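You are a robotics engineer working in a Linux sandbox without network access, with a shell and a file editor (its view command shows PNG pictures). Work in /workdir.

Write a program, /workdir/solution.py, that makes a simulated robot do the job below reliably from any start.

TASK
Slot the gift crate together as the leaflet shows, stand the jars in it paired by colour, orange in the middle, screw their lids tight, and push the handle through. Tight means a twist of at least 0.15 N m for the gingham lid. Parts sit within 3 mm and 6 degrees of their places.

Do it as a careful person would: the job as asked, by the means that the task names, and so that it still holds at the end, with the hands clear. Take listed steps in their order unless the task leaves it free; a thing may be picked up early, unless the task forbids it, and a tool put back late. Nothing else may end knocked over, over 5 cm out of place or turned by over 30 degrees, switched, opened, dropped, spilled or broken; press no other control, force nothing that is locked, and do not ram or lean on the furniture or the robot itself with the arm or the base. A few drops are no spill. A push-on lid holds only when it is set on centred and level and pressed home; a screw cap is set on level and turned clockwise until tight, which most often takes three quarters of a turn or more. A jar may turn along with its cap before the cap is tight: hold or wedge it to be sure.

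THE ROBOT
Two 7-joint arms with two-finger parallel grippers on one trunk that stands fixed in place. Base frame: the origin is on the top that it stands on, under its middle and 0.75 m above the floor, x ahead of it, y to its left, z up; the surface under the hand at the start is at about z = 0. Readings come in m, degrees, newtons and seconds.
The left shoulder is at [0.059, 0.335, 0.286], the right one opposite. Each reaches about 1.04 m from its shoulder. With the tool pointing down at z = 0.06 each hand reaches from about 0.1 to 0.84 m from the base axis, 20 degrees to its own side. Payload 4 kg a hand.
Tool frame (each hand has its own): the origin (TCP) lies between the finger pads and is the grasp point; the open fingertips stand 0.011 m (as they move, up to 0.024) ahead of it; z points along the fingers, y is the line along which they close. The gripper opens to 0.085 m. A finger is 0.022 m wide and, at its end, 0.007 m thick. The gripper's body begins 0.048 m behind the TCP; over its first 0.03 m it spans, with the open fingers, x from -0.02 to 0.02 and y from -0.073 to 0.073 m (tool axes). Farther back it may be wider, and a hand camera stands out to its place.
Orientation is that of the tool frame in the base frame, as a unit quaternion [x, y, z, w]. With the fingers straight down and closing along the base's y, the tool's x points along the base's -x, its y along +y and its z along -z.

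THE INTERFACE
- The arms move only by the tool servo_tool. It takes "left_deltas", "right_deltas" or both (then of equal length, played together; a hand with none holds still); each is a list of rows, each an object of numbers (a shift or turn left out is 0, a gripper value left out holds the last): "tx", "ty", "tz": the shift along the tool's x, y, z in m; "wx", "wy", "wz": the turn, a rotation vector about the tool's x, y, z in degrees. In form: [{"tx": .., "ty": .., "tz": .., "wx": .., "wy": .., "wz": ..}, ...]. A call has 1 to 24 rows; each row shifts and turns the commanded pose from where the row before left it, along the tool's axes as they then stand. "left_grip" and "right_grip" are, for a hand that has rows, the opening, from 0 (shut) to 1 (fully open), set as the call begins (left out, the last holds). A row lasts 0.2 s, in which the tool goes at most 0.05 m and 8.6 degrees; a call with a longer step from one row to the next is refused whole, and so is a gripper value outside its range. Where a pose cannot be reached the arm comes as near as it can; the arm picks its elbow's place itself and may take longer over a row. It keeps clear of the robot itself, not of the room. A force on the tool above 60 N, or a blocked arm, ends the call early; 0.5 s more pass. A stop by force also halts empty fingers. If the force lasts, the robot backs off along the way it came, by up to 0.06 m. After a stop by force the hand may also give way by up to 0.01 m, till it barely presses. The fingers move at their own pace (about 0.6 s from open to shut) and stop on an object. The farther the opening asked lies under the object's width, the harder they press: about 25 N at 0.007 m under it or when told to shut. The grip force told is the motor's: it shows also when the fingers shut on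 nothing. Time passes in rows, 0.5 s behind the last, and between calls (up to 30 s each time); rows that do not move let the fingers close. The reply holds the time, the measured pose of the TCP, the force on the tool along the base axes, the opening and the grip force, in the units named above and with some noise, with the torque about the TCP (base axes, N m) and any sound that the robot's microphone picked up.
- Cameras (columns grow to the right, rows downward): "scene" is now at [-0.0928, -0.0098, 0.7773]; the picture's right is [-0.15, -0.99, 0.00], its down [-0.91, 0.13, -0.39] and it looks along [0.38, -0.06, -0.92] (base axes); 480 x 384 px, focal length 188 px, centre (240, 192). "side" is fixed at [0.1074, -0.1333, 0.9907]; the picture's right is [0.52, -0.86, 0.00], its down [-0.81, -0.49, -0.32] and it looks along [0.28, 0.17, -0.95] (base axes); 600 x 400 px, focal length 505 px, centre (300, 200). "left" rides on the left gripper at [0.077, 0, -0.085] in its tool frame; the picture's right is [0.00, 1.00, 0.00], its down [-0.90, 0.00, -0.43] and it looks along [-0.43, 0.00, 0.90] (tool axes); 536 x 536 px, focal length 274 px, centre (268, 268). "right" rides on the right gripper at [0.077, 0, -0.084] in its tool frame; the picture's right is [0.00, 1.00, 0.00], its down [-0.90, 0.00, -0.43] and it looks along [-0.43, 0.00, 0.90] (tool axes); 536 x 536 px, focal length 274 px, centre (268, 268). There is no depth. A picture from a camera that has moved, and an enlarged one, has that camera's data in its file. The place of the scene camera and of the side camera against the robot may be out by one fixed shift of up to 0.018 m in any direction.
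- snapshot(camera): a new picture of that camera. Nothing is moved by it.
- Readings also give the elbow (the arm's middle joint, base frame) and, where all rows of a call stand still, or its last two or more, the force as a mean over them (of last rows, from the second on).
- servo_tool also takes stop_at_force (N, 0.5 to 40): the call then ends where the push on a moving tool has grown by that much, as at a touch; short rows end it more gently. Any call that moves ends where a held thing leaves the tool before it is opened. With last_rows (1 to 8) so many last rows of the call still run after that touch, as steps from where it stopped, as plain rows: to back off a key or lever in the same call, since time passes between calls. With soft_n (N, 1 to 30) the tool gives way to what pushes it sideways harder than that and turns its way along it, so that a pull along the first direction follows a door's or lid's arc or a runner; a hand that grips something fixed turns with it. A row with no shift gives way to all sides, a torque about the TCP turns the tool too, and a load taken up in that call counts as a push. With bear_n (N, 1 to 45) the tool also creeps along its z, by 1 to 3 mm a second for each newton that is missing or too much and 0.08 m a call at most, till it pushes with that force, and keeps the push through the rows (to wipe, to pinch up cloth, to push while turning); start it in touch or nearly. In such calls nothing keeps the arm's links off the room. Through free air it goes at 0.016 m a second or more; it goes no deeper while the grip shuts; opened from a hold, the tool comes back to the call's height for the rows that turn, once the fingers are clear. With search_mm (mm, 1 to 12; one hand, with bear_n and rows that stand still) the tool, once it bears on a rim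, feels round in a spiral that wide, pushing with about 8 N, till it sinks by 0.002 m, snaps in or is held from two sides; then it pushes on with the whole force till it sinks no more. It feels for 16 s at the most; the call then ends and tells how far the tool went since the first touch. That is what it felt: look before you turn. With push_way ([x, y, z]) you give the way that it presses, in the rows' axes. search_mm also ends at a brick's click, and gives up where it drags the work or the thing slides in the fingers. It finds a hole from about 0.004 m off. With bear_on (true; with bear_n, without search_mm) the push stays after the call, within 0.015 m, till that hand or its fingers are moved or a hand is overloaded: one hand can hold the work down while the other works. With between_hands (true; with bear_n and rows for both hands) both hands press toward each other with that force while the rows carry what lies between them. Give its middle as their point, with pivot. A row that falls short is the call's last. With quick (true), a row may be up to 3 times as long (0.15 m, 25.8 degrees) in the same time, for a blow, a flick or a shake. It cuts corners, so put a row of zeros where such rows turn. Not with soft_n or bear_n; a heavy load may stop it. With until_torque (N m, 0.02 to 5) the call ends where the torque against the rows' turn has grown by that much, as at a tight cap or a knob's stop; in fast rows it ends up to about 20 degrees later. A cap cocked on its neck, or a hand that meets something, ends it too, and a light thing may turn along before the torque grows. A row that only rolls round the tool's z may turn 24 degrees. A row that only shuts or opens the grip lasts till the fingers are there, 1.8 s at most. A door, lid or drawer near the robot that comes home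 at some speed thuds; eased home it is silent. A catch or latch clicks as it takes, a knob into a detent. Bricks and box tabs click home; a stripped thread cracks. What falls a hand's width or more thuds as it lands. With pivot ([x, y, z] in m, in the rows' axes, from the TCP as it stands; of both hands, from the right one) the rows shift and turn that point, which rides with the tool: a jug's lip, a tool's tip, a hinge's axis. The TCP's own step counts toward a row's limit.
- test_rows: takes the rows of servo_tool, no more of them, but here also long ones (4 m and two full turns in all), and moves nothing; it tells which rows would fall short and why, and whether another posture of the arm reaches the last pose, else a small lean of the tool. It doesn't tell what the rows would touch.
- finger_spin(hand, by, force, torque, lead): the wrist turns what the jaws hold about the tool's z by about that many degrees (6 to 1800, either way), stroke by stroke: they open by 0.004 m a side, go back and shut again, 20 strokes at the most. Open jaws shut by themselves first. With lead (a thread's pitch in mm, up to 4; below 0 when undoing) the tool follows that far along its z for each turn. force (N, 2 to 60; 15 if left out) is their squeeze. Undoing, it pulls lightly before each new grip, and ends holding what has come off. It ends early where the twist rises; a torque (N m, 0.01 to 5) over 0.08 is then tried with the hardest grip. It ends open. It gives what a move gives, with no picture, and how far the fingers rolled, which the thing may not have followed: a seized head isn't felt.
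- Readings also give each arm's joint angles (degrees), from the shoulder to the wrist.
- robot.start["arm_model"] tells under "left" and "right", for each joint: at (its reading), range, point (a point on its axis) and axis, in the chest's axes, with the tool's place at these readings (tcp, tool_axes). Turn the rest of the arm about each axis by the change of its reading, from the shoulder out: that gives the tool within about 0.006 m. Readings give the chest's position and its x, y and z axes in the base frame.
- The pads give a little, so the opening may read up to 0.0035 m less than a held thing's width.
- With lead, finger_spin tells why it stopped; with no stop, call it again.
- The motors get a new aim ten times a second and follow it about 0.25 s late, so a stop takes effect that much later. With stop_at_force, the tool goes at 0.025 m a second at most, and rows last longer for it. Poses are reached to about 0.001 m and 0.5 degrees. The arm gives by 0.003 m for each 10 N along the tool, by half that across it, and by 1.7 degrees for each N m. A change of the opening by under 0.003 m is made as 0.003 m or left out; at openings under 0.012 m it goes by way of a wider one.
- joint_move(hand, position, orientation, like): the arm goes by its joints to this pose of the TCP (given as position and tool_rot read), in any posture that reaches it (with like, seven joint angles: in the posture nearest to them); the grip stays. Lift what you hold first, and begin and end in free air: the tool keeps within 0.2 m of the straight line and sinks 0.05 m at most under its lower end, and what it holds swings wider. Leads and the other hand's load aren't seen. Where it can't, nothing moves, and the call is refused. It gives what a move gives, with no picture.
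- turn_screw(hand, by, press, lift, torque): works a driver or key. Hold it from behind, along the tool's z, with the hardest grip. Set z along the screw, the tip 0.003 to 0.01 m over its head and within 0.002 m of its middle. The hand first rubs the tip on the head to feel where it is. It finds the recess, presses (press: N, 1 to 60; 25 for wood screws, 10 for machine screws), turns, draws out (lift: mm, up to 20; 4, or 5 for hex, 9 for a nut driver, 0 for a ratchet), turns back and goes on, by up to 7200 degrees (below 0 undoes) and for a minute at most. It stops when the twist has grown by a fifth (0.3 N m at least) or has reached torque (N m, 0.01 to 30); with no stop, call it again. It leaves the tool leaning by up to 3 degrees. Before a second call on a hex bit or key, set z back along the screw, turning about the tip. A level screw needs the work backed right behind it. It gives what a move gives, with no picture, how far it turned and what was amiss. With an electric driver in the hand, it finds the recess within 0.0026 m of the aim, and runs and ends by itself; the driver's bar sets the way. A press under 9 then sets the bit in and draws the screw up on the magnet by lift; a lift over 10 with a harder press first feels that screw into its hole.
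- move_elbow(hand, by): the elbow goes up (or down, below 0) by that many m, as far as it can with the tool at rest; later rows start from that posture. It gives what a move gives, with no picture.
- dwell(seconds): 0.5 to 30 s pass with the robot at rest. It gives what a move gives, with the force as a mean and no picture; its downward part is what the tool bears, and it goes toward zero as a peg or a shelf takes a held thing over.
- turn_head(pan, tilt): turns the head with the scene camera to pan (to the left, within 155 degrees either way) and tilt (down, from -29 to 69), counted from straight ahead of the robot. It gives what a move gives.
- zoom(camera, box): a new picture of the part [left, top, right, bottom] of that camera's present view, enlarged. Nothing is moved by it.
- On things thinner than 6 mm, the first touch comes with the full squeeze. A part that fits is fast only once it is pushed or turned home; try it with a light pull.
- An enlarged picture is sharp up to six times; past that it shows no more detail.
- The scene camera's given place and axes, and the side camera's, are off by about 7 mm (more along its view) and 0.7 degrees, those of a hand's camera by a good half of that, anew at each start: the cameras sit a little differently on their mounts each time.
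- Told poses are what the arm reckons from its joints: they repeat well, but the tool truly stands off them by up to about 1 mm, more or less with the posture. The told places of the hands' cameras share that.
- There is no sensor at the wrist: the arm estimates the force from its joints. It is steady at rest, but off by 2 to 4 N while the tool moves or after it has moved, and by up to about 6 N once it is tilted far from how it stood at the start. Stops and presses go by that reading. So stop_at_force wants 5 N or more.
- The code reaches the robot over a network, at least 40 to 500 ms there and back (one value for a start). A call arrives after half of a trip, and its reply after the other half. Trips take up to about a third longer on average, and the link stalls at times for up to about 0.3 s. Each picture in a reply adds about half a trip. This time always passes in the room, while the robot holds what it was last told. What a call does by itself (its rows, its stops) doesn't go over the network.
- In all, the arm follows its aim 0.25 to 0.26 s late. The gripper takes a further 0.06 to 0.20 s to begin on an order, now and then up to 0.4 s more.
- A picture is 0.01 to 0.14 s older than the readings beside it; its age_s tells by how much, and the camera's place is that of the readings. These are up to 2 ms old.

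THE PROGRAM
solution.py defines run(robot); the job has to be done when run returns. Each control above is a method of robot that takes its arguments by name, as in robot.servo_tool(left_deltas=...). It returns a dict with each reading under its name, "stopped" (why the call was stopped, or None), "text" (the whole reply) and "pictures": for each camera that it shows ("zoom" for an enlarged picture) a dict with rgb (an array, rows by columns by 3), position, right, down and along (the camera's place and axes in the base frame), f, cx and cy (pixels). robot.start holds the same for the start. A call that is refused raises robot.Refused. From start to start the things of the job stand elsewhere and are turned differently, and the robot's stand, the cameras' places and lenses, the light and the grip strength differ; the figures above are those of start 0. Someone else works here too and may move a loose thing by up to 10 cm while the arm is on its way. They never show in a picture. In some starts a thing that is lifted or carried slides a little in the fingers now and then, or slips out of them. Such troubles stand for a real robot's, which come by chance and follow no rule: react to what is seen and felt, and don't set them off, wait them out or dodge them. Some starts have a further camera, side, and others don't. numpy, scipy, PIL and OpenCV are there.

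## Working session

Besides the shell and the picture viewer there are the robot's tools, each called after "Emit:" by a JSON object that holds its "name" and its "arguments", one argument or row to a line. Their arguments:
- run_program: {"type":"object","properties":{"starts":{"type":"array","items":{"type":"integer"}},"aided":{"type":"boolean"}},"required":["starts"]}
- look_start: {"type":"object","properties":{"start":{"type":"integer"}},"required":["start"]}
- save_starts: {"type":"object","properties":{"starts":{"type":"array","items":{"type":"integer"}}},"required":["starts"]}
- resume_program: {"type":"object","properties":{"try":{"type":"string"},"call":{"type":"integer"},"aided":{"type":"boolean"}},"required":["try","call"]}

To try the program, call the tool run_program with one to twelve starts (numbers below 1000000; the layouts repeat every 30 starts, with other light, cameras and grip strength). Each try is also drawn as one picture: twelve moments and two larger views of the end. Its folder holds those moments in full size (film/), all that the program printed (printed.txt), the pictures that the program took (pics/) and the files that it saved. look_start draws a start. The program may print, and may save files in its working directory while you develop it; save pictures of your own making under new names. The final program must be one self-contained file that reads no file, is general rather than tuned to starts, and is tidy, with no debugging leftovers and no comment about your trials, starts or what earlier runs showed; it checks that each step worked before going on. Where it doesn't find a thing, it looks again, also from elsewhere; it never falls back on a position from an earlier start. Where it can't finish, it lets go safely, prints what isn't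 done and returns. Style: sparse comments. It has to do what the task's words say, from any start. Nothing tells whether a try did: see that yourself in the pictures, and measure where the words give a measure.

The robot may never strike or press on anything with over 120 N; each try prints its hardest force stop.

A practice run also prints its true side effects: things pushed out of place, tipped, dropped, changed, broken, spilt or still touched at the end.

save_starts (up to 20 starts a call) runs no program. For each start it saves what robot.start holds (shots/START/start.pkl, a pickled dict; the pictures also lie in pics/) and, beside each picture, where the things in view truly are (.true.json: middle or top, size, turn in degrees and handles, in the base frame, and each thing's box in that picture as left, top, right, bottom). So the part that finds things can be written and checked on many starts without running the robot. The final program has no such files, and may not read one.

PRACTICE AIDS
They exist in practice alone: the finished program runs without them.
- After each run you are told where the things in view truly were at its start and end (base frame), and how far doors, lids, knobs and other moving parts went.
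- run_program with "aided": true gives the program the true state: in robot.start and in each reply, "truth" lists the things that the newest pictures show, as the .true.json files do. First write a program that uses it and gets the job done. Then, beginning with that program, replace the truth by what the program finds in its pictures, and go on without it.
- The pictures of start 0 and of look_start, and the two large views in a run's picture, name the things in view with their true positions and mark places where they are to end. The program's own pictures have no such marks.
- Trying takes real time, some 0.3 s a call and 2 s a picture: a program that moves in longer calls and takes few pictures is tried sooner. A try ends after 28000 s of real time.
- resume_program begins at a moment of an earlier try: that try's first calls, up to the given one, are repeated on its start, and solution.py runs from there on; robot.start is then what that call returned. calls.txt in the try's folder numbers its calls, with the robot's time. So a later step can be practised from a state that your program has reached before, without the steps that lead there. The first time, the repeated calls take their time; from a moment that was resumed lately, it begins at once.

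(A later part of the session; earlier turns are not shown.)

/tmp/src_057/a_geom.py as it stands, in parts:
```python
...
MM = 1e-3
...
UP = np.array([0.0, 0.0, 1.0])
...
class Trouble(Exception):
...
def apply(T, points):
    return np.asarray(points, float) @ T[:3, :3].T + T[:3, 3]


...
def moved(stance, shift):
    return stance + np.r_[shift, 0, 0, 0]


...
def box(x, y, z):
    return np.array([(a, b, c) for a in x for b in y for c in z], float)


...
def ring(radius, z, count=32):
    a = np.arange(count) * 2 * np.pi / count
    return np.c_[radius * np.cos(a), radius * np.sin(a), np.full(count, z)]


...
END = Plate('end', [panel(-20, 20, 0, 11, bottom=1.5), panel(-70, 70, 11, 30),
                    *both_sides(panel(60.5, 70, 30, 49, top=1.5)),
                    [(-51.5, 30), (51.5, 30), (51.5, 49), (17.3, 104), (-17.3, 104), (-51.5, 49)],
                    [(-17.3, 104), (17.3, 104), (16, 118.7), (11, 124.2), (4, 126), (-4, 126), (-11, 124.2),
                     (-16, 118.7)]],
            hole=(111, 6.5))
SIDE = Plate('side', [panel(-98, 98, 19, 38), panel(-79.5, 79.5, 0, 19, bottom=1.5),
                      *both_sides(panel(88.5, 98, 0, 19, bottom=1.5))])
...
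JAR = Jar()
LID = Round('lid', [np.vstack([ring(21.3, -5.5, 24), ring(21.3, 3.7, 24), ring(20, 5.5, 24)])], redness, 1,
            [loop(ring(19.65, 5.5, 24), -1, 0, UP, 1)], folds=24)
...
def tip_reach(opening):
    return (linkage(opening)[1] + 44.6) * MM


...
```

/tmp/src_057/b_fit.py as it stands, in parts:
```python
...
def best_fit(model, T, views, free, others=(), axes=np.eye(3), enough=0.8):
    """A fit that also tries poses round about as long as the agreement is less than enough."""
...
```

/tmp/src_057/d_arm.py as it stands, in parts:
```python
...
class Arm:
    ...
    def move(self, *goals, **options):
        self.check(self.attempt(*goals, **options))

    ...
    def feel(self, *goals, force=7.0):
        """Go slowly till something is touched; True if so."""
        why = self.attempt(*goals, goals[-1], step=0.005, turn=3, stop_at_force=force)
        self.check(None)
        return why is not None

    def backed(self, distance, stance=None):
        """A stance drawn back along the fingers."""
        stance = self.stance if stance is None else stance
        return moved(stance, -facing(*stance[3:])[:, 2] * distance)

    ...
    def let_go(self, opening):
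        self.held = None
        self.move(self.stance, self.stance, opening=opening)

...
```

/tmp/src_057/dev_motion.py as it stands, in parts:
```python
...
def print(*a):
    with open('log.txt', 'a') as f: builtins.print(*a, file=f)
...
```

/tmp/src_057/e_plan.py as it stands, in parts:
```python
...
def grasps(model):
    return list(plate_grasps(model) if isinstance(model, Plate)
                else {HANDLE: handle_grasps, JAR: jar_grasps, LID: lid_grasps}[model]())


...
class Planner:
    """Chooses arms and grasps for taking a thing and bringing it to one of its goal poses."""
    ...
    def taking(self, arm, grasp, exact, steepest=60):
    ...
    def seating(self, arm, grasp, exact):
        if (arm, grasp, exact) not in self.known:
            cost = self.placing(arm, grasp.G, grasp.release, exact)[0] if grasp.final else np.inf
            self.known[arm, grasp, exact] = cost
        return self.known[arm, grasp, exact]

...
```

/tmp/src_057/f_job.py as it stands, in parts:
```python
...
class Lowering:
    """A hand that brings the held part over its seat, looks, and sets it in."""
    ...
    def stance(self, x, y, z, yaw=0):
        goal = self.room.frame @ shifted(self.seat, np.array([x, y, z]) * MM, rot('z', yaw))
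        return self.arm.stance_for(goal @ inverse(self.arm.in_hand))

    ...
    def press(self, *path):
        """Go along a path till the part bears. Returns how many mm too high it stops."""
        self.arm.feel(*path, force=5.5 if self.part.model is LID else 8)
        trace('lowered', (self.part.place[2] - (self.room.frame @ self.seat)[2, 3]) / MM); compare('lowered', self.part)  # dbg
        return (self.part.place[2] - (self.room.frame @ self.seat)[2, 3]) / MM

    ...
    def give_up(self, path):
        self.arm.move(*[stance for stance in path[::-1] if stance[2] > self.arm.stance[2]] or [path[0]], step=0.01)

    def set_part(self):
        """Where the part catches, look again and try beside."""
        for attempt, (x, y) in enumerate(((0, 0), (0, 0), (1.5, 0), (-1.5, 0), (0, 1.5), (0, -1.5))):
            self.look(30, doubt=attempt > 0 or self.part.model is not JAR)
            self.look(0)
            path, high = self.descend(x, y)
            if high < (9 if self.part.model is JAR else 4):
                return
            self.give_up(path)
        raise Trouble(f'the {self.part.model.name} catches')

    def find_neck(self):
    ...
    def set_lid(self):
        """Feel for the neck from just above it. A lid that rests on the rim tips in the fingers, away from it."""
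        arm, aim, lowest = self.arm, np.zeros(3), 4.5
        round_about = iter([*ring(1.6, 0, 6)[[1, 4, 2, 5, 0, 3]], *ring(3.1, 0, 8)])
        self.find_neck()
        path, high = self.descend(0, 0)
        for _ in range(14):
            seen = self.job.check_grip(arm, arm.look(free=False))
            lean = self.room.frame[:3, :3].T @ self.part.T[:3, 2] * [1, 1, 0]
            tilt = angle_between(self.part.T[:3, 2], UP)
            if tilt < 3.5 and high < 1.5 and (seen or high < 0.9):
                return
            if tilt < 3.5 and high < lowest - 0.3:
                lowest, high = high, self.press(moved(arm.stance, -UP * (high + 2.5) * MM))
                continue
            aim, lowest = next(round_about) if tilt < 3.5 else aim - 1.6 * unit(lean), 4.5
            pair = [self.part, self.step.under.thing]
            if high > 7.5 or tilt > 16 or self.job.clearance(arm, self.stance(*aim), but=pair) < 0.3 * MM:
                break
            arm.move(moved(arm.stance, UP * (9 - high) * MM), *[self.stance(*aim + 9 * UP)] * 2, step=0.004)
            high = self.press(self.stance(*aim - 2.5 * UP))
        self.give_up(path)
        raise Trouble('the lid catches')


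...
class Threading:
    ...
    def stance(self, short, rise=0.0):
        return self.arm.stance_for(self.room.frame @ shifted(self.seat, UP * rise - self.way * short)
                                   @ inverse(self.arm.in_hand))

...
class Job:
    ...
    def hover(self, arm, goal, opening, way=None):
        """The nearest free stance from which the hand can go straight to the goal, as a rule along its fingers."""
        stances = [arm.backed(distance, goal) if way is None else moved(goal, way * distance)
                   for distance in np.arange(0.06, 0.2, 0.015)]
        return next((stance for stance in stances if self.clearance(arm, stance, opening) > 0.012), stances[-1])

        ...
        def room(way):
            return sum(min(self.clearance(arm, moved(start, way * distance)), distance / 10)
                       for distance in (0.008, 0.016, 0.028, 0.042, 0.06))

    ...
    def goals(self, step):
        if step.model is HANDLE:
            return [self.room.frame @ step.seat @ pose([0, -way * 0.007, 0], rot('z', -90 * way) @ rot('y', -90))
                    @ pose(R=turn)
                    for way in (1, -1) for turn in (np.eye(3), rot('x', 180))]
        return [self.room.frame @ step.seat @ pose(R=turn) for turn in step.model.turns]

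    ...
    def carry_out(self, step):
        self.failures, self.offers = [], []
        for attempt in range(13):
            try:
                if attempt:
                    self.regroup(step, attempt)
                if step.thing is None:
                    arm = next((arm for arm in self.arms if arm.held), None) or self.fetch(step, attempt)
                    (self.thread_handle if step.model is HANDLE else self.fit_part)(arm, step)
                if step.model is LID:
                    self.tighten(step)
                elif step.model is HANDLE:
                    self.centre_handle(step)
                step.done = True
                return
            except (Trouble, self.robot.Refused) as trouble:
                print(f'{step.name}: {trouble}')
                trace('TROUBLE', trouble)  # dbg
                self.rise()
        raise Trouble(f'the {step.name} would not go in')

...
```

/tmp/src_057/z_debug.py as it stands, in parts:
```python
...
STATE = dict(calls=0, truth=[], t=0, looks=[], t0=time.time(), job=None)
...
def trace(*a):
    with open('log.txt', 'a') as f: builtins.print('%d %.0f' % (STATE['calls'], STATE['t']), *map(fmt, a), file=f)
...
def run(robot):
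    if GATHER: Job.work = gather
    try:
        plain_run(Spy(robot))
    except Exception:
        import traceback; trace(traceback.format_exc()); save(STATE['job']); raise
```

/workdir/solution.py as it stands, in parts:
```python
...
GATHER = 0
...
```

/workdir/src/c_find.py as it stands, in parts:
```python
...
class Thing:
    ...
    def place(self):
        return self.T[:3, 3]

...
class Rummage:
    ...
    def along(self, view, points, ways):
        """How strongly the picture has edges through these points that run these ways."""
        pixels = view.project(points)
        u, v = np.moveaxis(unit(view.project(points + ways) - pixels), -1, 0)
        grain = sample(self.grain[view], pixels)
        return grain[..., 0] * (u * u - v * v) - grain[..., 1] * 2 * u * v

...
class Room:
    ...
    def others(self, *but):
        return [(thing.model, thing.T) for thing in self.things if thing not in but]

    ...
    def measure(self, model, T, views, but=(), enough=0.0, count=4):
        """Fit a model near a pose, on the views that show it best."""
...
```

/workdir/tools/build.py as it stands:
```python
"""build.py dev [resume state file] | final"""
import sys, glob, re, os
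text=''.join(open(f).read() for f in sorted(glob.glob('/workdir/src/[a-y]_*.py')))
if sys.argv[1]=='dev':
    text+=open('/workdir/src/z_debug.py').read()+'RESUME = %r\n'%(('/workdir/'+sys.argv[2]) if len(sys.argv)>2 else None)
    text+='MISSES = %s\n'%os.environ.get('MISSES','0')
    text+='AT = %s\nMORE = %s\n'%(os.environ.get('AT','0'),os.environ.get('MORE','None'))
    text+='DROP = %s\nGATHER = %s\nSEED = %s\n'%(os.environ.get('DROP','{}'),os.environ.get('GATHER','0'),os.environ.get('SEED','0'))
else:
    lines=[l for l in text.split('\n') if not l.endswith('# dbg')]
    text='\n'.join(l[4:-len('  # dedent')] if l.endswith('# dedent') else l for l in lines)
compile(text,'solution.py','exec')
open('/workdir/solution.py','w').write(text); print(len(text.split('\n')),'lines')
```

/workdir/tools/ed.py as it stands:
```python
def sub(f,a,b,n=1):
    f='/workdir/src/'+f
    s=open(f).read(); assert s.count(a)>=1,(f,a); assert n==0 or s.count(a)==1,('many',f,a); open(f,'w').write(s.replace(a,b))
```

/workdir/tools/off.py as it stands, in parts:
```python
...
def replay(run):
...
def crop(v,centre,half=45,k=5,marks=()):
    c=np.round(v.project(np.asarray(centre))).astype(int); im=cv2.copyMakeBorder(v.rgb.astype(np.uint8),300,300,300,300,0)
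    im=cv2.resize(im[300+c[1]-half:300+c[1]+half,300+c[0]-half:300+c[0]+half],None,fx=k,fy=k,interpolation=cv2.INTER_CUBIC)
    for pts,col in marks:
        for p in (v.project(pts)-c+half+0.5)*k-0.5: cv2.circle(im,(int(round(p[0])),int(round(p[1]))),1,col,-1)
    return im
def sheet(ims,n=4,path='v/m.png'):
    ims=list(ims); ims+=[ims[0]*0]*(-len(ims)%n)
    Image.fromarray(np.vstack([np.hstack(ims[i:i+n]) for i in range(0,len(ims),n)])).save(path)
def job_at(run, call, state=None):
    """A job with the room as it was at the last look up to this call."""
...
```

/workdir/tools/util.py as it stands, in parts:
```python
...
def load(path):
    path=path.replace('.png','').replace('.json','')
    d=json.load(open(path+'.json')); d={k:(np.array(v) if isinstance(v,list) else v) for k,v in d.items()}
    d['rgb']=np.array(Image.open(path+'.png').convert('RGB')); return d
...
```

```bash
cd /workdir && sed -n 30,59p src/z_debug.py | cut -c1-220; sed -n '/    def crowding/,/    def placing/p' src/e_plan.py; sed -n '/^def close_to/,/^$/p;/^def apart/,/^$/p;/^def tip_reach/,/^$/p' src/a_geom.py; sed -n '/def stance_for/,/^$/p' src/d_arm.py; sed -n '/    def settle/,/    def locate_jar/p' src/c_find.py | head -40;  cat > /tmp/t.py <<'EOF'
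import sys; sys.path.insert(0,'/workdir/tools')
from off import *
job,vs=job_at('runs/058_start173',146)
thing=min((t for t in job.room.things if t.model is SIDE and t.seat is None),key=lambda t:t.place[0])
p=Planner(job.room,thing,job.goals(job.steps[3]),vs[-3:])
arm=job.arms[0]
out=[]
for g in grasps(SIDE):
    if g.G[2,2]<-0.99 and abs(g.width-0.008)<1e-4:
        c=p.taking(arm,g,True)
        if c<np.inf: out.append((round(g.G[0,3]*1000),round(g.entry*1000),round(g.G[1,1]),round(c,1),round(p.seating(arm,g,True),1)))
print(sorted(out))
EOF
python3 /tmp/t.py
```

```text
    if np.linalg.norm(t['centre'] - thing.place) > 0.03: return trace(tag, thing.model.name, thing.T, 'tilt %.1f' % angle_between(thing.T[:3, 2], UP))
    trace(tag, thing.model.name, 'err', ((thing.place - t['centre']) * 1000).round(1), 'true', np.array(t['centre']), 'yaw %.1f/%s' % (heading(thing.T[:3, 0]), t['yaw']), 'tilt %.1f/%s' % (angle_between(thing.T[:3, 2], U
def save(job):
    pickle.dump(dict(drops=STATE.get('drops'), looks=STATE['looks'], mounts={a.name: (a.mount.error, a.mount.gain) for a in job.arms}), open('looks.pkl', 'wb'))
def checkpoint(job, step):
    r = job.room; k = job.steps.index(step) if step else len(job.steps)
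    STATE['dropped'] = 0
    if MORE is not None and k > STATE.setdefault('first', k) + MORE: raise Trouble('enough')
    trace('=== step', k, step and step.name, 'real %.0f' % (time.time() - STATE['t0']))
    pickle.dump(dict(calls=STATE['calls'], room=dump(r), done=[s.thing and r.things.index(s.thing) for s in job.steps],
        rest={n: getattr(r, n) for n in ('centre', 'half', 'tray', 'tray_half')}, fixtures=[(f.model.pieces, f.T) for f in r.fixtures],
        arms=[(a.stance, a.mount.error, a.mount.gain, a.camera) for a in job.arms]), open('state%d.pkl' % k, 'wb'))
    save(job)
def restore(job):
    STATE['job'] = job
    if not RESUME: return False
    d = pickle.load(open(RESUME, 'rb')); STATE['calls'] = d['calls']
    r = job.room = Room.__new__(Room); r.__dict__.update(d['rest']); r.frame = d['room']['frame']; r.things = []
    r.fixtures = [Thing(Solid(p), T) for p, T in d['fixtures']]; r.leaflet = r.fixtures[2] if len(r.fixtures) > 2 else None
    for name, T, score, jam, seat in d['room']['things']:
        t = Thing(MODELS[name], T, score); t.jam, t.seat = jam, seat; r.things.append(t)
    for s, k in zip(job.steps, d['done']): s.thing = k and r.things[k]; s.done = bool(k)
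    for a, (stance, error, gain, camera) in zip(job.arms, d['arms']):
        a.stance, a.mount.error, a.mount.gain, a.camera, a.looks = stance, error, gain, camera, 1 if '016' in RESUME else 15
    if AT:
        look = [l for l in pickle.load(open(os.path.dirname(RESUME) + '/looks.pkl', 'rb'))['looks'] if l['call'] <= AT][-1]
        drop = ([x for x in pickle.load(open(os.path.dirname(RESUME) + '/looks.pkl', 'rb'))['drops'] or [] if AT - 3 <= x['call'] <= AT] or [None])[-1]
        STATE['calls'] = AT; r.frame = look['things']['frame']
        loose = []
        for name, T, score, jam, seat in look['things']['things']:
    def crowding(self, tool, *openings):
        key = (*(tool[:3].ravel() * 3000).round(), *openings)
            self.known[key] = 0.0
            for other in self.obstacles:
                room = min(gap(hand(opening), tool, other.model, other.T, 8 * MM) for opening in openings)
                self.known[key] += (4 - room / (2 * MM)) ** 2 if room > 0.3 * MM else np.inf
                if np.isinf(self.known[key]):
                    break

    def blindness(self, arm, goal, G):
        """A cost for setting a lid on where one of the crate's ends hides it from the hand's camera."""
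        ends = [(END, other.T) for other in self.obstacles if other.model is END and self.thing.model is LID]
        return 10 * hidden(apply(goal, ring(0.01, 0.005, 6)), apply(goal @ G, arm.camera[:3, 3]), ends).mean()

    def taking(self, arm, grasp, exact, steepest=60):
        tool = self.thing.T @ grasp.G
        cost = grasp.cost + self.effort(arm, tool, steepest)
        if self.before:
            cost += 6 * (arm is not self.before[0]) + 2 * (not close_to(tool, self.before[1], 1, 9))
        if exact and cost < np.inf:
            tips = box((-0.012, 0, 0.012), np.outer((-1, 1), grasp.entry / 2 + np.array([0, 0.004, 0.009])).ravel(),
                       [tip_reach(grasp.width) - 0.003])
            cost += (self.crowding(tool, grasp.entry, grasp.width)
                     + 40 * self.room.unswept(apply(tool, tips), self.views))
        return cost

    def placing(self, arm, G, opening, exact=True):
def apart(A, B):
    """The distance and the angle between two poses."""
    cosine = (np.trace(A[:3, :3].T @ B[:3, :3]) - 1) / 2
    return np.linalg.norm(A[:3, 3] - B[:3, 3]), np.degrees(np.arccos(np.clip(cosine, -1, 1)))

def close_to(A, B, distance, degrees):
    return all(np.less(apart(A, B), (distance, degrees)))

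def tip_reach(opening):
    return (linkage(opening)[1] + 44.6) * MM

    def stance_for(self, T):
        return np.r_[T[:3, 3], angles_of(T[:3, :3], heading(T[:3, 3] - self.shoulder) + self.side * 160)]

    def settle(self, thing, views, near):
        """Rest a thing level on what is under it, if the pictures agree."""
        k = np.argmax(np.abs(thing.T[2, :3]))
        axis = thing.T[:3, k] * np.sign(thing.T[2, k])
        ground = MAT * (self.beyond_tray(thing.place) < 0) + BASE.thickness * self.over_base(thing)
        z = ground + np.ptp(thing.model.corners[:, k]) / 2
        if abs(thing.place[2] - z) < 0.008 and angle_between(axis, UP) < 10 and thing.score > 0.4:
            level = shifted(lowered(thing.T, z, views), 0, swing(axis, UP))
            model = GINGHAM if looks_of(thing.model, level, views) is LID else looks_of(thing.model, level, views)
            T, score = max((fit(model, shifted(level, beside), views, (3, 3, 0, 0, 0, 6), (3, 2, 1.5, 1.5), near)
                            for beside in [0, *ring(2.5 * MM, 0, 4 * (model is JAR))]), key=lambda found: found[1])
            if score > thing.score - (0.1 if isinstance(model, Plate) else 0.25):
                thing.T, thing.score = T, max(score, thing.score)

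    def search(self, model, views, count, centre=None, half=None, but=(), thorough=True):
        """Look for so many more things of this kind than the room holds. Returns the best fits, some doubtful."""
        centre, half = (self.centre, self.half) if centre is None else (centre, np.array([half, half]))
        known = [thing for thing in self.things if thing not in but]
        tried = []
        passes = {JAR: 1, LID: 1, END: 2}.get(model, 2 + 2 * thorough)
        for lying, whole in ((0, True), (1, True), (0, False), (1, False))[:passes]:
            fresh = []
            for poses in self.guesses(model, lying, whole, views, centre, half,
                                      known + distinct(tried, known, 0.7, count) + self.fixtures[2:]):
                guess = Thing(model, poses[0])
                if not any(guess.overlaps(thing) for thing in known if thing.model is not BASE):
                    if len(poses) > 1:
                        best = best_views(views, apply(guess.T, model.corners[::3]), 3)
                        guess.T = max(poses, key=lambda T: fit(model, T, best, (4, 4, 1, 1, 1, 3), reach=(4,))[1])
                    fresh.append(self.measure(model, guess.T, views, but))
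            tried += [thing if thing.score > 0.72 else self.measure(model, thing.T, views, but, 0.72)
                      for thing in distinct(fresh, known, 0.25, count + 1)]
            if len(distinct(tried, known, 0.7, count)) == count:
                break
        LOG.extend((model.name, 0, t.place.round(3), round(t.score, 2), t.jam, t.T) for t in tried)  # dbg
        return distinct(tried, known, 0.3, count + 2)

    def rummage(self, model, views, centre, half=0.2):
        """The best fits for a thing that may have tumbled near a place."""
        guesses = Rummage(self, views, centre[:2], half, self.things).guesses(model, 14)
[(-84, 16, -1, np.float64(20.4), inf), (-84, 16, 1, np.float64(19.7), inf), (-77, 16, -1, np.float64(18.4), inf), (-77, 16, 1, np.float64(17.8), inf), (-70, 16, -1, np.float64(16.4), inf), (-70, 16, 1, np.float64(15.9), inf), (-63, 16, -1, np.float64(14.6), np.float64(5.1)), (-63, 16, 1, np.float64(14.2), np.float64(6.0)), (-56, 16, -1, np.float64(12.9), np.float64(0.8)), (-56, 16, 1, np.float64(12.7), np.float64(1.6)), (-56, 22, -1, np.float64(17.8), np.float64(0.8)), (-56, 22, 1, np.float64(17.6), np.float64(1.6)), (-49, 16, -1, np.float64(11.8), np.float64(0.0)), (-49, 16, 1, np.float64(11.6), np.float64(0.7)), (-49, 22, -1, np.float64(16.3), np.float64(0.0)), (-49, 22, 1, np.float64(16.2), np.float64(0.7)), (-42, 16, -1, np.float64(10.4), np.float64(0.0)), (-42, 16, 1, np.float64(10.4), np.float64(0.6)), (-42, 22, -1, np.float64(14.8), np.float64(0.0)), (-42, 22, 1, np.float64(14.8), np.float64(0.6)), (-35, 16, -1, np.float64(9.5), np.float64(0.0)), (-35, 16, 1, np.float64(9.5), np.float64(0.5)), (-35, 22, -1, np.float64(13.4), np.float64(0.0)), (-35, 22, 1, np.float64(13.4), np.float64(0.5)), (-28, 16, -1, np.float64(8.5), np.float64(0.0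)), (-28, 16, 1, np.float64(8.5), np.float64(0.4)), (-28, 22, -1, np.float64(12.2), np.float64(0.0)), (-28, 22, 1, np.float64(12.2), np.float64(0.4)), (-21, 16, -1, np.float64(7.8), np.float64(0.0)), (-21, 16, 1, np.float64(7.8), np.float64(0.3)), (-21, 22, -1, np.float64(11.1), np.float64(0.0)), (-21, 22, 1, np.float64(11.1), np.float64(0.3)), (-14, 16, -1, np.float64(7.1), np.float64(0.0)), (-14, 16, 1, np.float64(7.1), np.float64(0.2)), (-14, 22, -1, np.float64(10.1), np.float64(0.0)), (-14, 22, 1, np.float64(10.1), np.float64(0.2)), (-7, 16, -1, np.float64(6.7), np.float64(0.0)), (-7, 16, 1, np.float64(6.7), np.float64(0.1)), (-7, 22, -1, np.float64(9.4), np.float64(0.0)), (-7, 22, 1, np.float64(9.4), np.float64(0.1)), (0, 16, -1, np.float64(6.1), np.float64(0.0)), (0, 16, 1, np.float64(6.1), np.float64(0.0)), (0, 22, -1, np.float64(8.6), np.float64(0.0)), (0, 22, 1, np.float64(8.6), np.float64(0.0)), (7, 16, -1, np.float64(6.0), np.float64(0.1)), (7, 16, 1, np.float64(6.0), np.float64(0.0)), (7, 22, -1, np.float64(8.1), np.float64(0.1)), (7, 22, 1, np.float64(8.1), np.float64(0.0)), (14, 16, -1, np.float64(5.8), np.float64(0.2)), (14, 16, 1, np.float64(5.8), np.float64(0.0)), (14, 22, -1, np.float64(7.8), np.float64(0.2)), (14, 22, 1, np.float64(7.8), np.float64(0.0)), (21, 16, -1, np.float64(5.9), np.float64(0.3)), (21, 16, 1, np.float64(5.9), np.float64(0.0)), (21, 22, -1, np.float64(7.4), np.float64(0.3)), (21, 22, 1, np.float64(7.4), np.float64(0.0)), (28, 16, -1, np.float64(6.1), np.float64(0.4)), (28, 16, 1, np.float64(6.1), np.float64(0.0)), (28, 22, -1, np.float64(7.4), np.float64(0.4)), (28, 22, 1, np.float64(7.4), np.float64(0.0)), (35, 16, -1, np.float64(6.3), np.float64(0.5)), (35, 16, 1, np.float64(6.3), np.float64(0.0)), (35, 22, -1, np.float64(7.3), np.float64(0.5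)), (35, 22, 1, np.float64(7.3), np.float64(0.0)), (42, 16, -1, np.float64(6.7), np.float64(0.6)), (42, 16, 1, np.float64(6.7), np.float64(0.0)), (42, 22, -1, np.float64(7.5), np.float64(0.6)), (42, 22, 1, np.float64(7.5), np.float64(0.0)), (49, 16, -1, np.float64(7.3), np.float64(0.7)), (49, 16, 1, np.float64(7.3), np.float64(0.0)), (49, 22, -1, np.float64(7.6), np.float64(0.7)), (49, 22, 1, np.float64(7.6), np.float64(0.0)), (56, 16, -1, np.float64(7.6), np.float64(1.6)), (56, 16, 1, np.float64(7.6), np.float64(0.8)), (56, 22, -1, np.float64(3.6), np.float64(1.6)), (56, 22, 1, np.float64(3.6), np.float64(0.8)), (63, 16, -1, np.float64(8.4), np.float64(6.0)), (63, 16, 1, np.float64(8.4), np.float64(5.1)), (63, 22, -1, np.float64(4.4), np.float64(6.0)), (63, 22, 1, np.float64(4.4), np.float64(5.1)), (70, 16, -1, np.float64(9.5), inf), (70, 16, 1, np.float64(9.5), inf), (70, 22, -1, np.float64(5.5), inf), (70, 22, 1, np.float64(5.5), inf), (77, 16, -1, np.float64(10.9), inf), (77, 16, 1, np.float64(10.9), inf), (77, 22, -1, np.float64(6.9), inf), (77, 22, 1, np.float64(6.9), inf), (84, 16, -1, np.float64(12.2), inf), (84, 16, 1, np.float64(12.2), inf), (84, 22, -1, np.float64(8.2), inf), (84, 22, 1, np.float64(8.2), inf)]
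```

```bash
cd /workdir && cat > tools/e1.py <<'EOF'
from ed import sub
sub('f_job.py','''        """Where the part catches, look again and try beside."""
''','''        """Where the part catches, look again and try beside. Returns how many mm too high it stops.

        A side that has entered its slots stays there: drawn up again, it may take the ends along."""
''')
sub('f_job.py','''            if high < (9 if self.part.model is JAR else 4):
                return
            self.give_up(path)
        raise Trouble(f'the {self.part.model.name} catches')
''','''            if high < {JAR: 9, SIDE: 15}.get(self.part.model, 4):
                return high
            self.give_up(path)
        raise Trouble(f'the {self.part.model.name} catches')

    def press_home(self):
        """Push a side that was let go down near each slot with the shut fingers, and rub where it sticks."""
        arm, far = self.arm, -0.045 * np.copysign(1, self.arm.grasp.G[0, 3])
        arm.move(arm.backed(0.05), step=0.02)
        for top in apply(self.room.frame @ self.seat, box((far, -far), (0,), (SIDE.height / 2,))):
            goal = np.r_[top + UP * tip_reach(0), arm.stance[3], 0, 0]
            arm.move(*[moved(goal, UP * 0.03)] * 2, opening=0, step=0.02)
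            for _ in range(3):
                arm.feel(moved(goal, -UP * 2.5 * MM), force=8)
                trace('pressed', (arm.tool[2, 3] - goal[2]) / MM)  # dbg
                if arm.tool[2, 3] < goal[2] + 1.5 * MM:
                    break
                arm.move(*[moved(arm.stance, beside) for beside in ring(2.5 * MM, 0, 6)], arm.stance, step=0.003)
            arm.move(moved(goal, UP * 0.03), step=0.02)
''')
sub('f_job.py','''        if step.model is LID:
            lowering.set_lid()
        else:
            lowering.set_part()
        arm.let_go(arm.grasp.release)
        arm.move(self.hover(arm, arm.stance, arm.opening), step=0.02)
''','''        high = lowering.set_lid() if step.model is LID else lowering.set_part()
        arm.let_go(arm.grasp.release)
        if step.model is SIDE and (high > 1.5 or abs(arm.grasp.G[0, 3]) > 0.025):
            lowering.press_home()
        arm.move(self.hover(arm, arm.stance, arm.opening), step=0.02, opening=arm.grasp.release)
''')
sub('f_job.py','''            if tilt < 3.5 and high < 1.5 and (seen or high < 0.9):
                return
''','''            if tilt < 3.5 and high < 1.5 and (seen or high < 0.9):
                return high
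''')
sub('z_debug.py','''    if GATHER: Job.work = gather
''','''    if GATHER: Job.work = gather
    if CATCH:
        plain_descend = Lowering.descend
        def descend(self, x, y):
            if self.part.model is not SIDE or STATE.get('caught'): return plain_descend(self, x, y)
            STATE['caught'] = 1; dx, dy, yaw = CATCH; trace('CATCH', CATCH)
            a = self.stance(dx, dy, 50, yaw); self.arm.move(a, a, step=0.01)
            return [a], self.press(self.stance(dx, dy, -2.5, yaw))
        Lowering.descend = descend
''')
EOF
cd tools && python3 e1.py && cd .. && sed -i "s/    text+='MISSES = /    text+='CATCH = %s\\\\n'%os.environ.get('CATCH','None')\n    text+='MISSES = /" tools/build.py && sed -n '/^def box/,/^$/p' src/a_geom.py && sed -n '/    def attempt/,/heard/p' src/d_arm.py && CATCH='(1.7,0,1.2)' MORE=0 python3 tools/build.py dev runs/058_start173/state3.pkl && python3 -c "
import pickle;print(pickle.load(open('/workdir/runs/058_start173/state3.pkl','rb'))['calls'])"
```

```text
def box(x, y, z):
    return np.array([(a, b, c) for a in x for b in y for c in z], float)

    def attempt(self, *goals, opening=None, step=0.04, turn=8.4, **options):
        """Go through the stances in straight lines; a repeated one is a pause. Returns why it ended early, if so."""
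        path, rows = self.rows(goals or [self.stance], step, turn)
        if opening is not None:
            self.asked, options[self.name + '_grip'] = opening, float(np.clip(opening / 0.085, 0, 1))
        for first in range(0, len(rows), 24):
            reply = self.robot.servo_tool(**{self.name + '_deltas': rows[first:first + 24]}, **options)
            self.read(reply)
            why = reply['stopped'] or ('out of reach' if 'out of reach' in reply['text'] else None)
            heard(reply, why)  # dbg
2996 lines
140
```

Emit:
{"name": "resume_program", "arguments": {
  "try": "058_start173",
  "call": 140
}}

```text
start 173: the program ran to its end; ended at 348 s after 47 calls; force stops 0; side effects: none; picture: runs/059_start173/film.png
truly, at the start (base frame, m): crate end middle [0.348, 0.22, 0.072], turned -90.0 degrees; crate side middle [0.515, 0.27, 0.028], turned -90.0 degrees; short divider middle [0.224, 0.134, 0.021], turned 159.0 degrees; crate end middle [0.292, 0.22, 0.072], turned -90.0 degrees; crate side middle [0.463, 0.27, 0.028], turned -90.0 degrees; short divider middle [0.455, -0.07, 0.024], turned -90.0 degrees; long divider middle [0.434, 0.232, 0.024], turned -88.0 degrees; little cherry jam jar middle [0.513, -0.17, 0.035], turned -90.0 degrees; little cherry jam jar middle [0.437, -0.25, 0.035], turned -90.0 degrees; little apricot jam jar middle [0.513, -0.25, 0.035], turned -90.0 degrees; little apricot jam jar middle [0.437, -0.33, 0.035], turned -90.0 degrees; little grape jam jar middle [0.513, -0.33, 0.035], turned -90.0 degrees; little grape jam jar middle [0.437, -0.17, 0.035], turned -90.0 degrees; crate handle middle [0.515, 0.0, 0.023], turned 0.0 degrees; gingham lid middle [0.36, -0.148, 0.015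], turned 148.0 degrees; gingham lid middle [0.191, -0.05, 0.006], turned -26.0 degrees
truly, at the end (base frame, m): crate end middle [0.34, -0.084, 0.073], turned 0.0 degrees; crate side middle [0.285, 0.0, 0.04], turned -90.0 degrees; short divider middle [0.224, 0.134, 0.021], turned 159.0 degrees; crate end middle [0.34, 0.084, 0.073], turned 180.0 degrees; crate side middle [0.397, -0.001, 0.04], turned -90.0 degrees; short divider middle [0.455, -0.07, 0.024], turned -90.0 degrees; long divider middle [0.434, 0.232, 0.024], turned -88.0 degrees; little cherry jam jar middle [0.513, -0.17, 0.035], turned -90.0 degrees; little cherry jam jar middle [0.437, -0.25, 0.035], turned -90.0 degrees; little apricot jam jar middle [0.513, -0.25, 0.035], turned -90.0 degrees; little apricot jam jar middle [0.437, -0.33, 0.035], turned -90.0 degrees; little grape jam jar middle [0.513, -0.33, 0.035], turned -90.0 degrees; little grape jam jar middle [0.437, -0.17, 0.035], turned -90.0 degrees; crate handle middle [0.515, 0.0, 0.023], turned 0.0 degrees; gingham lid middle [0.36, -0.148, 0.015], turned 148.0 degrees; gingham lid middle [0.191, -0.05, 0.006], turned -26.0 degrees
Stopped: enough
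Not done: long divider, short divider, short divider, cherry jar, cherry jar, apricot jar, apricot jar, grape jar, grape jar, cherry lid, cherry lid, apricot lid, apricot lid, grape lid, grape lid, handle
```

```bash
cd /workdir; sed -n '/grip side/,$p' $(ls -d runs/* | tail -1)/log.txt | cut -c1-150 | grep -v "held\|vantage"
```

```text
150 276 grip side 0.0082 0.008
154 281 crate 0.8793 [341.    0.5   0.6] y0.52
157 286 crate 0.8182 [340.3   0.7   0.5] y0.21
157 286 sighted 0.87 side [397.4   1.7 119.5] y90.53 tilt 0.6
160 298 crate 0.8931 [340.7   0.5  -0. ] y0.28
160 298 CATCH (1.7 0 1.2)
162 301   .. stopped in row 9 (left hand): the force on the tool changed by as much as was asked; the commanded p  
162 301 lowered 16.91
162 301 lowered side [398.5   0.9  56.8] y91.35 tilt 0.0
165 304 crate 0.8607 [340.8   0.8   0.2] y0.43
168 309 crate 0.8064 [339.8   0.5   0.1] y-0.07
168 309 sighted 0.88 side [397.8   0.8 120.8] y90.59 tilt 0.1
171 321 crate 0.7848 [340.4   0.5   0.1] y0.25
173 325 lowered -0.5906
173 325 lowered side [396.7   0.4  39.3] y90.15 tilt 0.4
177 332 pressed -0.4084
180 337 pressed -0.8182
184 340 crate 0.9143 [340.9   0.3   0.4] y0.22
186 343 crate 0.9272 [341.1  -0.1   0.6] y0.25
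186 343 placed 0.91 side [397.3  -0.1  40. ] y90.17 tilt 0.0
187 348 === end real 174 cpu 9 MB 165
```

```bash
cd /workdir && CATCH='(1.7,0,-1.2)' MORE=0 python3 tools/build.py dev runs/058_start173/state3.pkl
```

```text
2996 lines
```

Emit:
{"name": "resume_program", "arguments": {
  "try": "058_start173",
  "call": 140
}}

```text
start 173: the program ran to its end; ended at 349 s after 47 calls; force stops 0; side effects: none; picture: runs/060_start173/film.png
truly, at the start (base frame, m): crate end middle [0.348, 0.22, 0.072], turned -90.0 degrees; crate side middle [0.515, 0.27, 0.028], turned -90.0 degrees; short divider middle [0.224, 0.134, 0.021], turned 159.0 degrees; crate end middle [0.292, 0.22, 0.072], turned -90.0 degrees; crate side middle [0.463, 0.27, 0.028], turned -90.0 degrees; short divider middle [0.455, -0.07, 0.024], turned -90.0 degrees; long divider middle [0.434, 0.232, 0.024], turned -88.0 degrees; little cherry jam jar middle [0.513, -0.17, 0.035], turned -90.0 degrees; little cherry jam jar middle [0.437, -0.25, 0.035], turned -90.0 degrees; little apricot jam jar middle [0.513, -0.25, 0.035], turned -90.0 degrees; little apricot jam jar middle [0.437, -0.33, 0.035], turned -90.0 degrees; little grape jam jar middle [0.513, -0.33, 0.035], turned -90.0 degrees; little grape jam jar middle [0.437, -0.17, 0.035], turned -90.0 degrees; crate handle middle [0.515, 0.0, 0.023], turned 0.0 degrees; gingham lid middle [0.36, -0.148, 0.015], turned 148.0 degrees; gingham lid middle [0.191, -0.05, 0.006], turned -26.0 degrees
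truly, at the end (base frame, m): crate end middle [0.34, -0.084, 0.073], turned 0.0 degrees; crate side middle [0.285, 0.0, 0.04], turned -90.0 degrees; short divider middle [0.224, 0.134, 0.021], turned 159.0 degrees; crate end middle [0.34, 0.084, 0.073], turned 180.0 degrees; crate side middle [0.397, 0.0, 0.04], turned -90.0 degrees; short divider middle [0.455, -0.07, 0.024], turned -90.0 degrees; long divider middle [0.434, 0.232, 0.024], turned -88.0 degrees; little cherry jam jar middle [0.513, -0.17, 0.035], turned -90.0 degrees; little cherry jam jar middle [0.437, -0.25, 0.035], turned -90.0 degrees; little apricot jam jar middle [0.513, -0.25, 0.035], turned -90.0 degrees; little apricot jam jar middle [0.437, -0.33, 0.035], turned -90.0 degrees; little grape jam jar middle [0.513, -0.33, 0.035], turned -90.0 degrees; little grape jam jar middle [0.437, -0.17, 0.035], turned -90.0 degrees; crate handle middle [0.515, 0.0, 0.023], turned 0.0 degrees; gingham lid middle [0.36, -0.148, 0.015], turned 148.0 degrees; gingham lid middle [0.191, -0.05, 0.006], turned -26.0 degrees
Stopped: enough
Not done: long divider, short divider, short divider, cherry jar, cherry jar, apricot jar, apricot jar, grape jar, grape jar, cherry lid, cherry lid, apricot lid, apricot lid, grape lid, grape lid, handle
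```

```bash
cd /workdir; sed -n '/CATCH/,$p' $(ls -d runs/* | tail -1)/log.txt | cut -c1-150 | grep -v "vantage"
```

```text
160 298 CATCH (1.7 0 -1.2)
162 302   .. stopped in row 9 (left hand): the force on the tool changed by as much as was asked; the commanded p  
162 302 lowered 17.64
162 302 lowered side [398.5   0.2  57.5] y89.11 tilt 0.3
165 305 held before side [397.7   0.2 120. ] y90.29 tilt 0.3
165 305 held 0.84 side [397.8   0.3 120.4] y90.23 tilt 0.3
165 305 crate 0.937 [341.1   0.5   0.2] y0.32
168 310 crate 0.8268 [339.4   1.   -0.4] y0.09
168 310 sighted 0.86 side [397.9  -0.3 120.9] y90.19 tilt 0.2
171 322 held before side [396.9   0.5  89.9] y90.20 tilt 0.2
171 322 held 0.84 side [397.    0.6  90. ] y90.30 tilt 0.2
171 322 crate 0.9164 [340.8   0.6   0.1] y0.29
173 327   .. stopped in row 12 (left hand): the force on the tool changed by as much as was asked; the commanded   
173 327 lowered 0.1611
173 327 lowered side [396.2   0.4  40. ] y90.15 tilt 0.2
177 333 pressed -0.2569
180 338 pressed -0.8644
184 341 crate 0.9249 [340.9   0.3   0.6] y0.26
186 344 crate 0.9285 [340.9   0.2   0.4] y0.28
186 344 placed 0.91 side [396.9   0.2  40. ] y90.35 tilt 0.0
187 349 === end real 65 cpu 10 MB 166
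```

```bash
cd /workdir && CATCH='(0.8,1.6,0.6)' MORE=0 python3 tools/build.py dev runs/058_start173/state3.pkl
```

```text
2996 lines
```

Emit:
{"name": "resume_program", "arguments": {
  "try": "058_start173",
  "call": 140
}}

```text
start 173: the program ran to its end; ended at 342 s after 46 calls; force stops 0; side effects: none; picture: runs/061_start173/film.png
truly, at the start (base frame, m): crate end middle [0.348, 0.22, 0.072], turned -90.0 degrees; crate side middle [0.515, 0.27, 0.028], turned -90.0 degrees; short divider middle [0.224, 0.134, 0.021], turned 159.0 degrees; crate end middle [0.292, 0.22, 0.072], turned -90.0 degrees; crate side middle [0.463, 0.27, 0.028], turned -90.0 degrees; short divider middle [0.455, -0.07, 0.024], turned -90.0 degrees; long divider middle [0.434, 0.232, 0.024], turned -88.0 degrees; little cherry jam jar middle [0.513, -0.17, 0.035], turned -90.0 degrees; little cherry jam jar middle [0.437, -0.25, 0.035], turned -90.0 degrees; little apricot jam jar middle [0.513, -0.25, 0.035], turned -90.0 degrees; little apricot jam jar middle [0.437, -0.33, 0.035], turned -90.0 degrees; little grape jam jar middle [0.513, -0.33, 0.035], turned -90.0 degrees; little grape jam jar middle [0.437, -0.17, 0.035], turned -90.0 degrees; crate handle middle [0.515, 0.0, 0.023], turned 0.0 degrees; gingham lid middle [0.36, -0.148, 0.015], turned 148.0 degrees; gingham lid middle [0.191, -0.05, 0.006], turned -26.0 degrees
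truly, at the end (base frame, m): crate end middle [0.34, -0.081, 0.073], turned 0.0 degrees; crate side middle [0.284, 0.001, 0.04], turned -90.0 degrees; short divider middle [0.224, 0.134, 0.021], turned 159.0 degrees; crate end middle [0.34, 0.087, 0.073], turned -180.0 degrees; crate side middle [0.397, 0.002, 0.05], turned -90.0 degrees; short divider middle [0.455, -0.07, 0.024], turned -90.0 degrees; long divider middle [0.434, 0.232, 0.024], turned -88.0 degrees; little cherry jam jar middle [0.513, -0.17, 0.035], turned -90.0 degrees; little cherry jam jar middle [0.437, -0.25, 0.035], turned -90.0 degrees; little apricot jam jar middle [0.513, -0.25, 0.035], turned -90.0 degrees; little apricot jam jar middle [0.437, -0.33, 0.035], turned -90.0 degrees; little grape jam jar middle [0.513, -0.33, 0.035], turned -90.0 degrees; little grape jam jar middle [0.437, -0.17, 0.035], turned -90.0 degrees; crate handle middle [0.515, 0.0, 0.023], turned 0.0 degrees; gingham lid middle [0.36, -0.148, 0.015], turned 148.0 degrees; gingham lid middle [0.191, -0.05, 0.006], turned -26.0 degrees
Stopped: enough
Not done: long divider, short divider, short divider, cherry jar, cherry jar, apricot jar, apricot jar, grape jar, grape jar, cherry lid, cherry lid, apricot lid, apricot lid, grape lid, grape lid, handle
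```

```bash
cd /workdir; sed -n '/CATCH/,$p' $(ls -d runs/* | tail -1)/log.txt | cut -c1-150 | grep -v "vantage"; CATCH='(-0.5,-1.8,-0.7)' MORE=0 python3 tools/build.py dev runs/058_start173/state3.pkl
```

```text
160 299 CATCH (0.8 1.6 0.6)
162 303   .. stopped in row 12 (left hand): the force on the tool changed by as much as was asked; the commanded   
162 303 lowered 2.585
162 303 lowered side [397.5   3.2  42.4] y90.88 tilt 0.3
166 309   .. stopped in row 5 (left hand): the force on the tool changed by as much as was asked; the commanded p  
166 309 pressed 15.6
168 312   .. stopped in row 3 (left hand): the force on the tool changed by as much as was asked; the commanded p  
168 312 pressed 15.8
170 315   .. stopped in row 2 (left hand): the force on the tool changed by as much as was asked; the commanded p  
170 315 pressed 15.5
174 322   .. stopped in row 7 (left hand): the force on the tool changed by as much as was asked; the commanded p  
174 322 pressed 6.064
176 325   .. stopped in row 3 (left hand): the force on the tool changed by as much as was asked; the commanded p  
176 325 pressed 6.064
178 328   .. stopped in row 3 (left hand): the force on the tool changed by as much as was asked; the commanded p  
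178 328 pressed 6.164
183 333 crate 0.6471 [340.4   0.9   0.5] y0.21
185 336 crate 0.6354 [340.8   6.1   0.6] y0.11
185 336 placed 0.58 side [397.3   4.3  40. ] y90.50 tilt 0.0
186 342 === end real 70 cpu 9 MB 160
2996 lines
```

Emit:
{"name": "resume_program", "arguments": {
  "try": "058_start173",
  "call": 140
}}

```text
start 173: the program ran to its end; ended at 349 s after 47 calls; force stops 0; side effects: none; picture: runs/062_start173/film.png
truly, at the start (base frame, m): crate end middle [0.348, 0.22, 0.072], turned -90.0 degrees; crate side middle [0.515, 0.27, 0.028], turned -90.0 degrees; short divider middle [0.224, 0.134, 0.021], turned 159.0 degrees; crate end middle [0.292, 0.22, 0.072], turned -90.0 degrees; crate side middle [0.463, 0.27, 0.028], turned -90.0 degrees; short divider middle [0.455, -0.07, 0.024], turned -90.0 degrees; long divider middle [0.434, 0.232, 0.024], turned -88.0 degrees; little cherry jam jar middle [0.513, -0.17, 0.035], turned -90.0 degrees; little cherry jam jar middle [0.437, -0.25, 0.035], turned -90.0 degrees; little apricot jam jar middle [0.513, -0.25, 0.035], turned -90.0 degrees; little apricot jam jar middle [0.437, -0.33, 0.035], turned -90.0 degrees; little grape jam jar middle [0.513, -0.33, 0.035], turned -90.0 degrees; little grape jam jar middle [0.437, -0.17, 0.035], turned -90.0 degrees; crate handle middle [0.515, 0.0, 0.023], turned 0.0 degrees; gingham lid middle [0.36, -0.148, 0.015], turned 148.0 degrees; gingham lid middle [0.191, -0.05, 0.006], turned -26.0 degrees
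truly, at the end (base frame, m): crate end middle [0.341, -0.084, 0.073], turned 0.0 degrees; crate side middle [0.284, 0.0, 0.04], turned -90.0 degrees; short divider middle [0.224, 0.134, 0.021], turned 159.0 degrees; crate end middle [0.341, 0.084, 0.073], turned 180.0 degrees; crate side middle [0.397, 0.0, 0.04], turned -90.0 degrees; short divider middle [0.455, -0.07, 0.024], turned -90.0 degrees; long divider middle [0.434, 0.232, 0.024], turned -88.0 degrees; little cherry jam jar middle [0.513, -0.17, 0.035], turned -90.0 degrees; little cherry jam jar middle [0.437, -0.25, 0.035], turned -90.0 degrees; little apricot jam jar middle [0.513, -0.25, 0.035], turned -90.0 degrees; little apricot jam jar middle [0.437, -0.33, 0.035], turned -90.0 degrees; little grape jam jar middle [0.513, -0.33, 0.035], turned -90.0 degrees; little grape jam jar middle [0.437, -0.17, 0.035], turned -90.0 degrees; crate handle middle [0.515, 0.0, 0.023], turned 0.0 degrees; gingham lid middle [0.36, -0.148, 0.015], turned 148.0 degrees; gingham lid middle [0.191, -0.05, 0.006], turned -26.0 degrees
Stopped: enough
Not done: long divider, short divider, short divider, cherry jar, cherry jar, apricot jar, apricot jar, grape jar, grape jar, cherry lid, cherry lid, apricot lid, apricot lid, grape lid, grape lid, handle
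```

```bash
cd /workdir; sed -n '/CATCH/,$p' $(ls -d runs/* | tail -1)/log.txt | cut -c1-150 | grep -v "vantage"
```

```text
160 298 CATCH (-0.5 -1.8 -0.7)
162 302   .. stopped in row 9 (left hand): the force on the tool changed by as much as was asked; the commanded p  
162 302 lowered 18.66
162 302 lowered side [396.3  -0.9  58.6] y89.82 tilt 0.1
165 304 held before side [397.5   0.8 119.5] y90.26 tilt 0.2
165 304 held 0.84 side [397.7   0.9 119.7] y90.31 tilt 0.1
165 304 crate 0.9104 [340.9   0.8   0.4] y0.28
168 310 crate 0.8271 [340.3   0.8   0.3] y0.06
168 310 sighted 0.86 side [397.6   0.2 119.5] y90.29 tilt 0.4
171 322 held before side [397.7   1.   90.1] y90.27 tilt 0.3
171 322 held 0.84 side [397.7   1.2  90.4] y90.28 tilt 0.3
171 322 crate 0.9144 [340.9   0.4   0.2] y0.17
173 326 lowered -0.4669
173 326 lowered side [396.8   0.6  39.4] y90.09 tilt 0.2
177 333 pressed -0.5139
180 338 pressed -0.6445
184 341 crate 0.9323 [340.9   0.5   0.5] y0.18
186 344 crate 0.9442 [341.1   0.6   0.8] y0.20
186 344 placed 0.91 side [397.4   0.5  40. ] y90.22 tilt 0.0
187 348 === end real 67 cpu 10 MB 166
```

```bash
cd /workdir && ls runs/061_start173/pics | tr '\n' ' '; cat > /tmp/t.py <<'EOF'
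import sys; sys.path.insert(0,'/workdir/tools')
from off import *
vs=replay('runs/061_start173')
print([(v.call,v.file.split('/')[-1]) for v in vs])
ims=[]
for v in vs[-2:]:
    ims+=[cv2.resize(v.rgb.astype(np.uint8),(500,500)),crop(v,[0.397,-0.084,0.06],50,5),crop(v,[0.397,0.084,0.05],50,5)]
sheet(ims,3)
job,w=job_at('runs/061_start173',185,'runs/058_start173/state3.pkl')
r=job.room
side=max((t for t in r.things if t.model is SIDE),key=lambda t:t.place[0])
print(side.T)
m=r.measure(SIDE,side.T,vs[-2:],[side],0.72); print(m.score,m.T.round(4))
for t in r.things:
    if t.model is END:
        T,s=best_fit(END,t.T,vs[-2:],(2,2,1,6,6,4),r.others(t)); print(s,T.round(4))
EOF
python3 /tmp/t.py
```

```text
168_left.json 168_left.png 171_left.json 171_left.png 174_left.json 174_left.png 183_left.json 183_left.png 186_right.json 186_right.png 190_left.json 190_left.png 215_left.json 215_left.png 217_left.json 217_left.png [(143, '171_left.png'), (146, '174_left.png'), (154, '183_left.png'), (157, '186_right.png'), (160, '190_left.png'), (183, '215_left.png'), (185, '217_left.png')]
[[-0.0154 -0.9999  0.0016  0.3975]
 [ 0.9999 -0.0154 -0.0041  0.0032]
 [ 0.0041  0.0015  1.      0.0424]
 [ 0.      0.      0.      1.    ]]
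0.8580375516865397 [[-0.0102 -0.9998 -0.019   0.3976]
 [ 0.9955 -0.0119  0.0943  0.0044]
 [-0.0945 -0.0179  0.9954  0.0473]
 [ 0.      0.      0.      1.    ]]
0.9118698160551183 [[ 1.     -0.0072 -0.0008  0.3404]
 [ 0.0072  0.9986  0.0528 -0.0804]
 [ 0.0004 -0.0528  0.9986  0.0735]
 [ 0.      0.      0.      1.    ]]
0.9029695971379947 [[ 1.     -0.006  -0.0047  0.3402]
 [ 0.0062  0.9986  0.0531  0.0881]
 [ 0.0044 -0.0531  0.9986  0.073 ]
 [ 0.      0.      0.      1.    ]]
```

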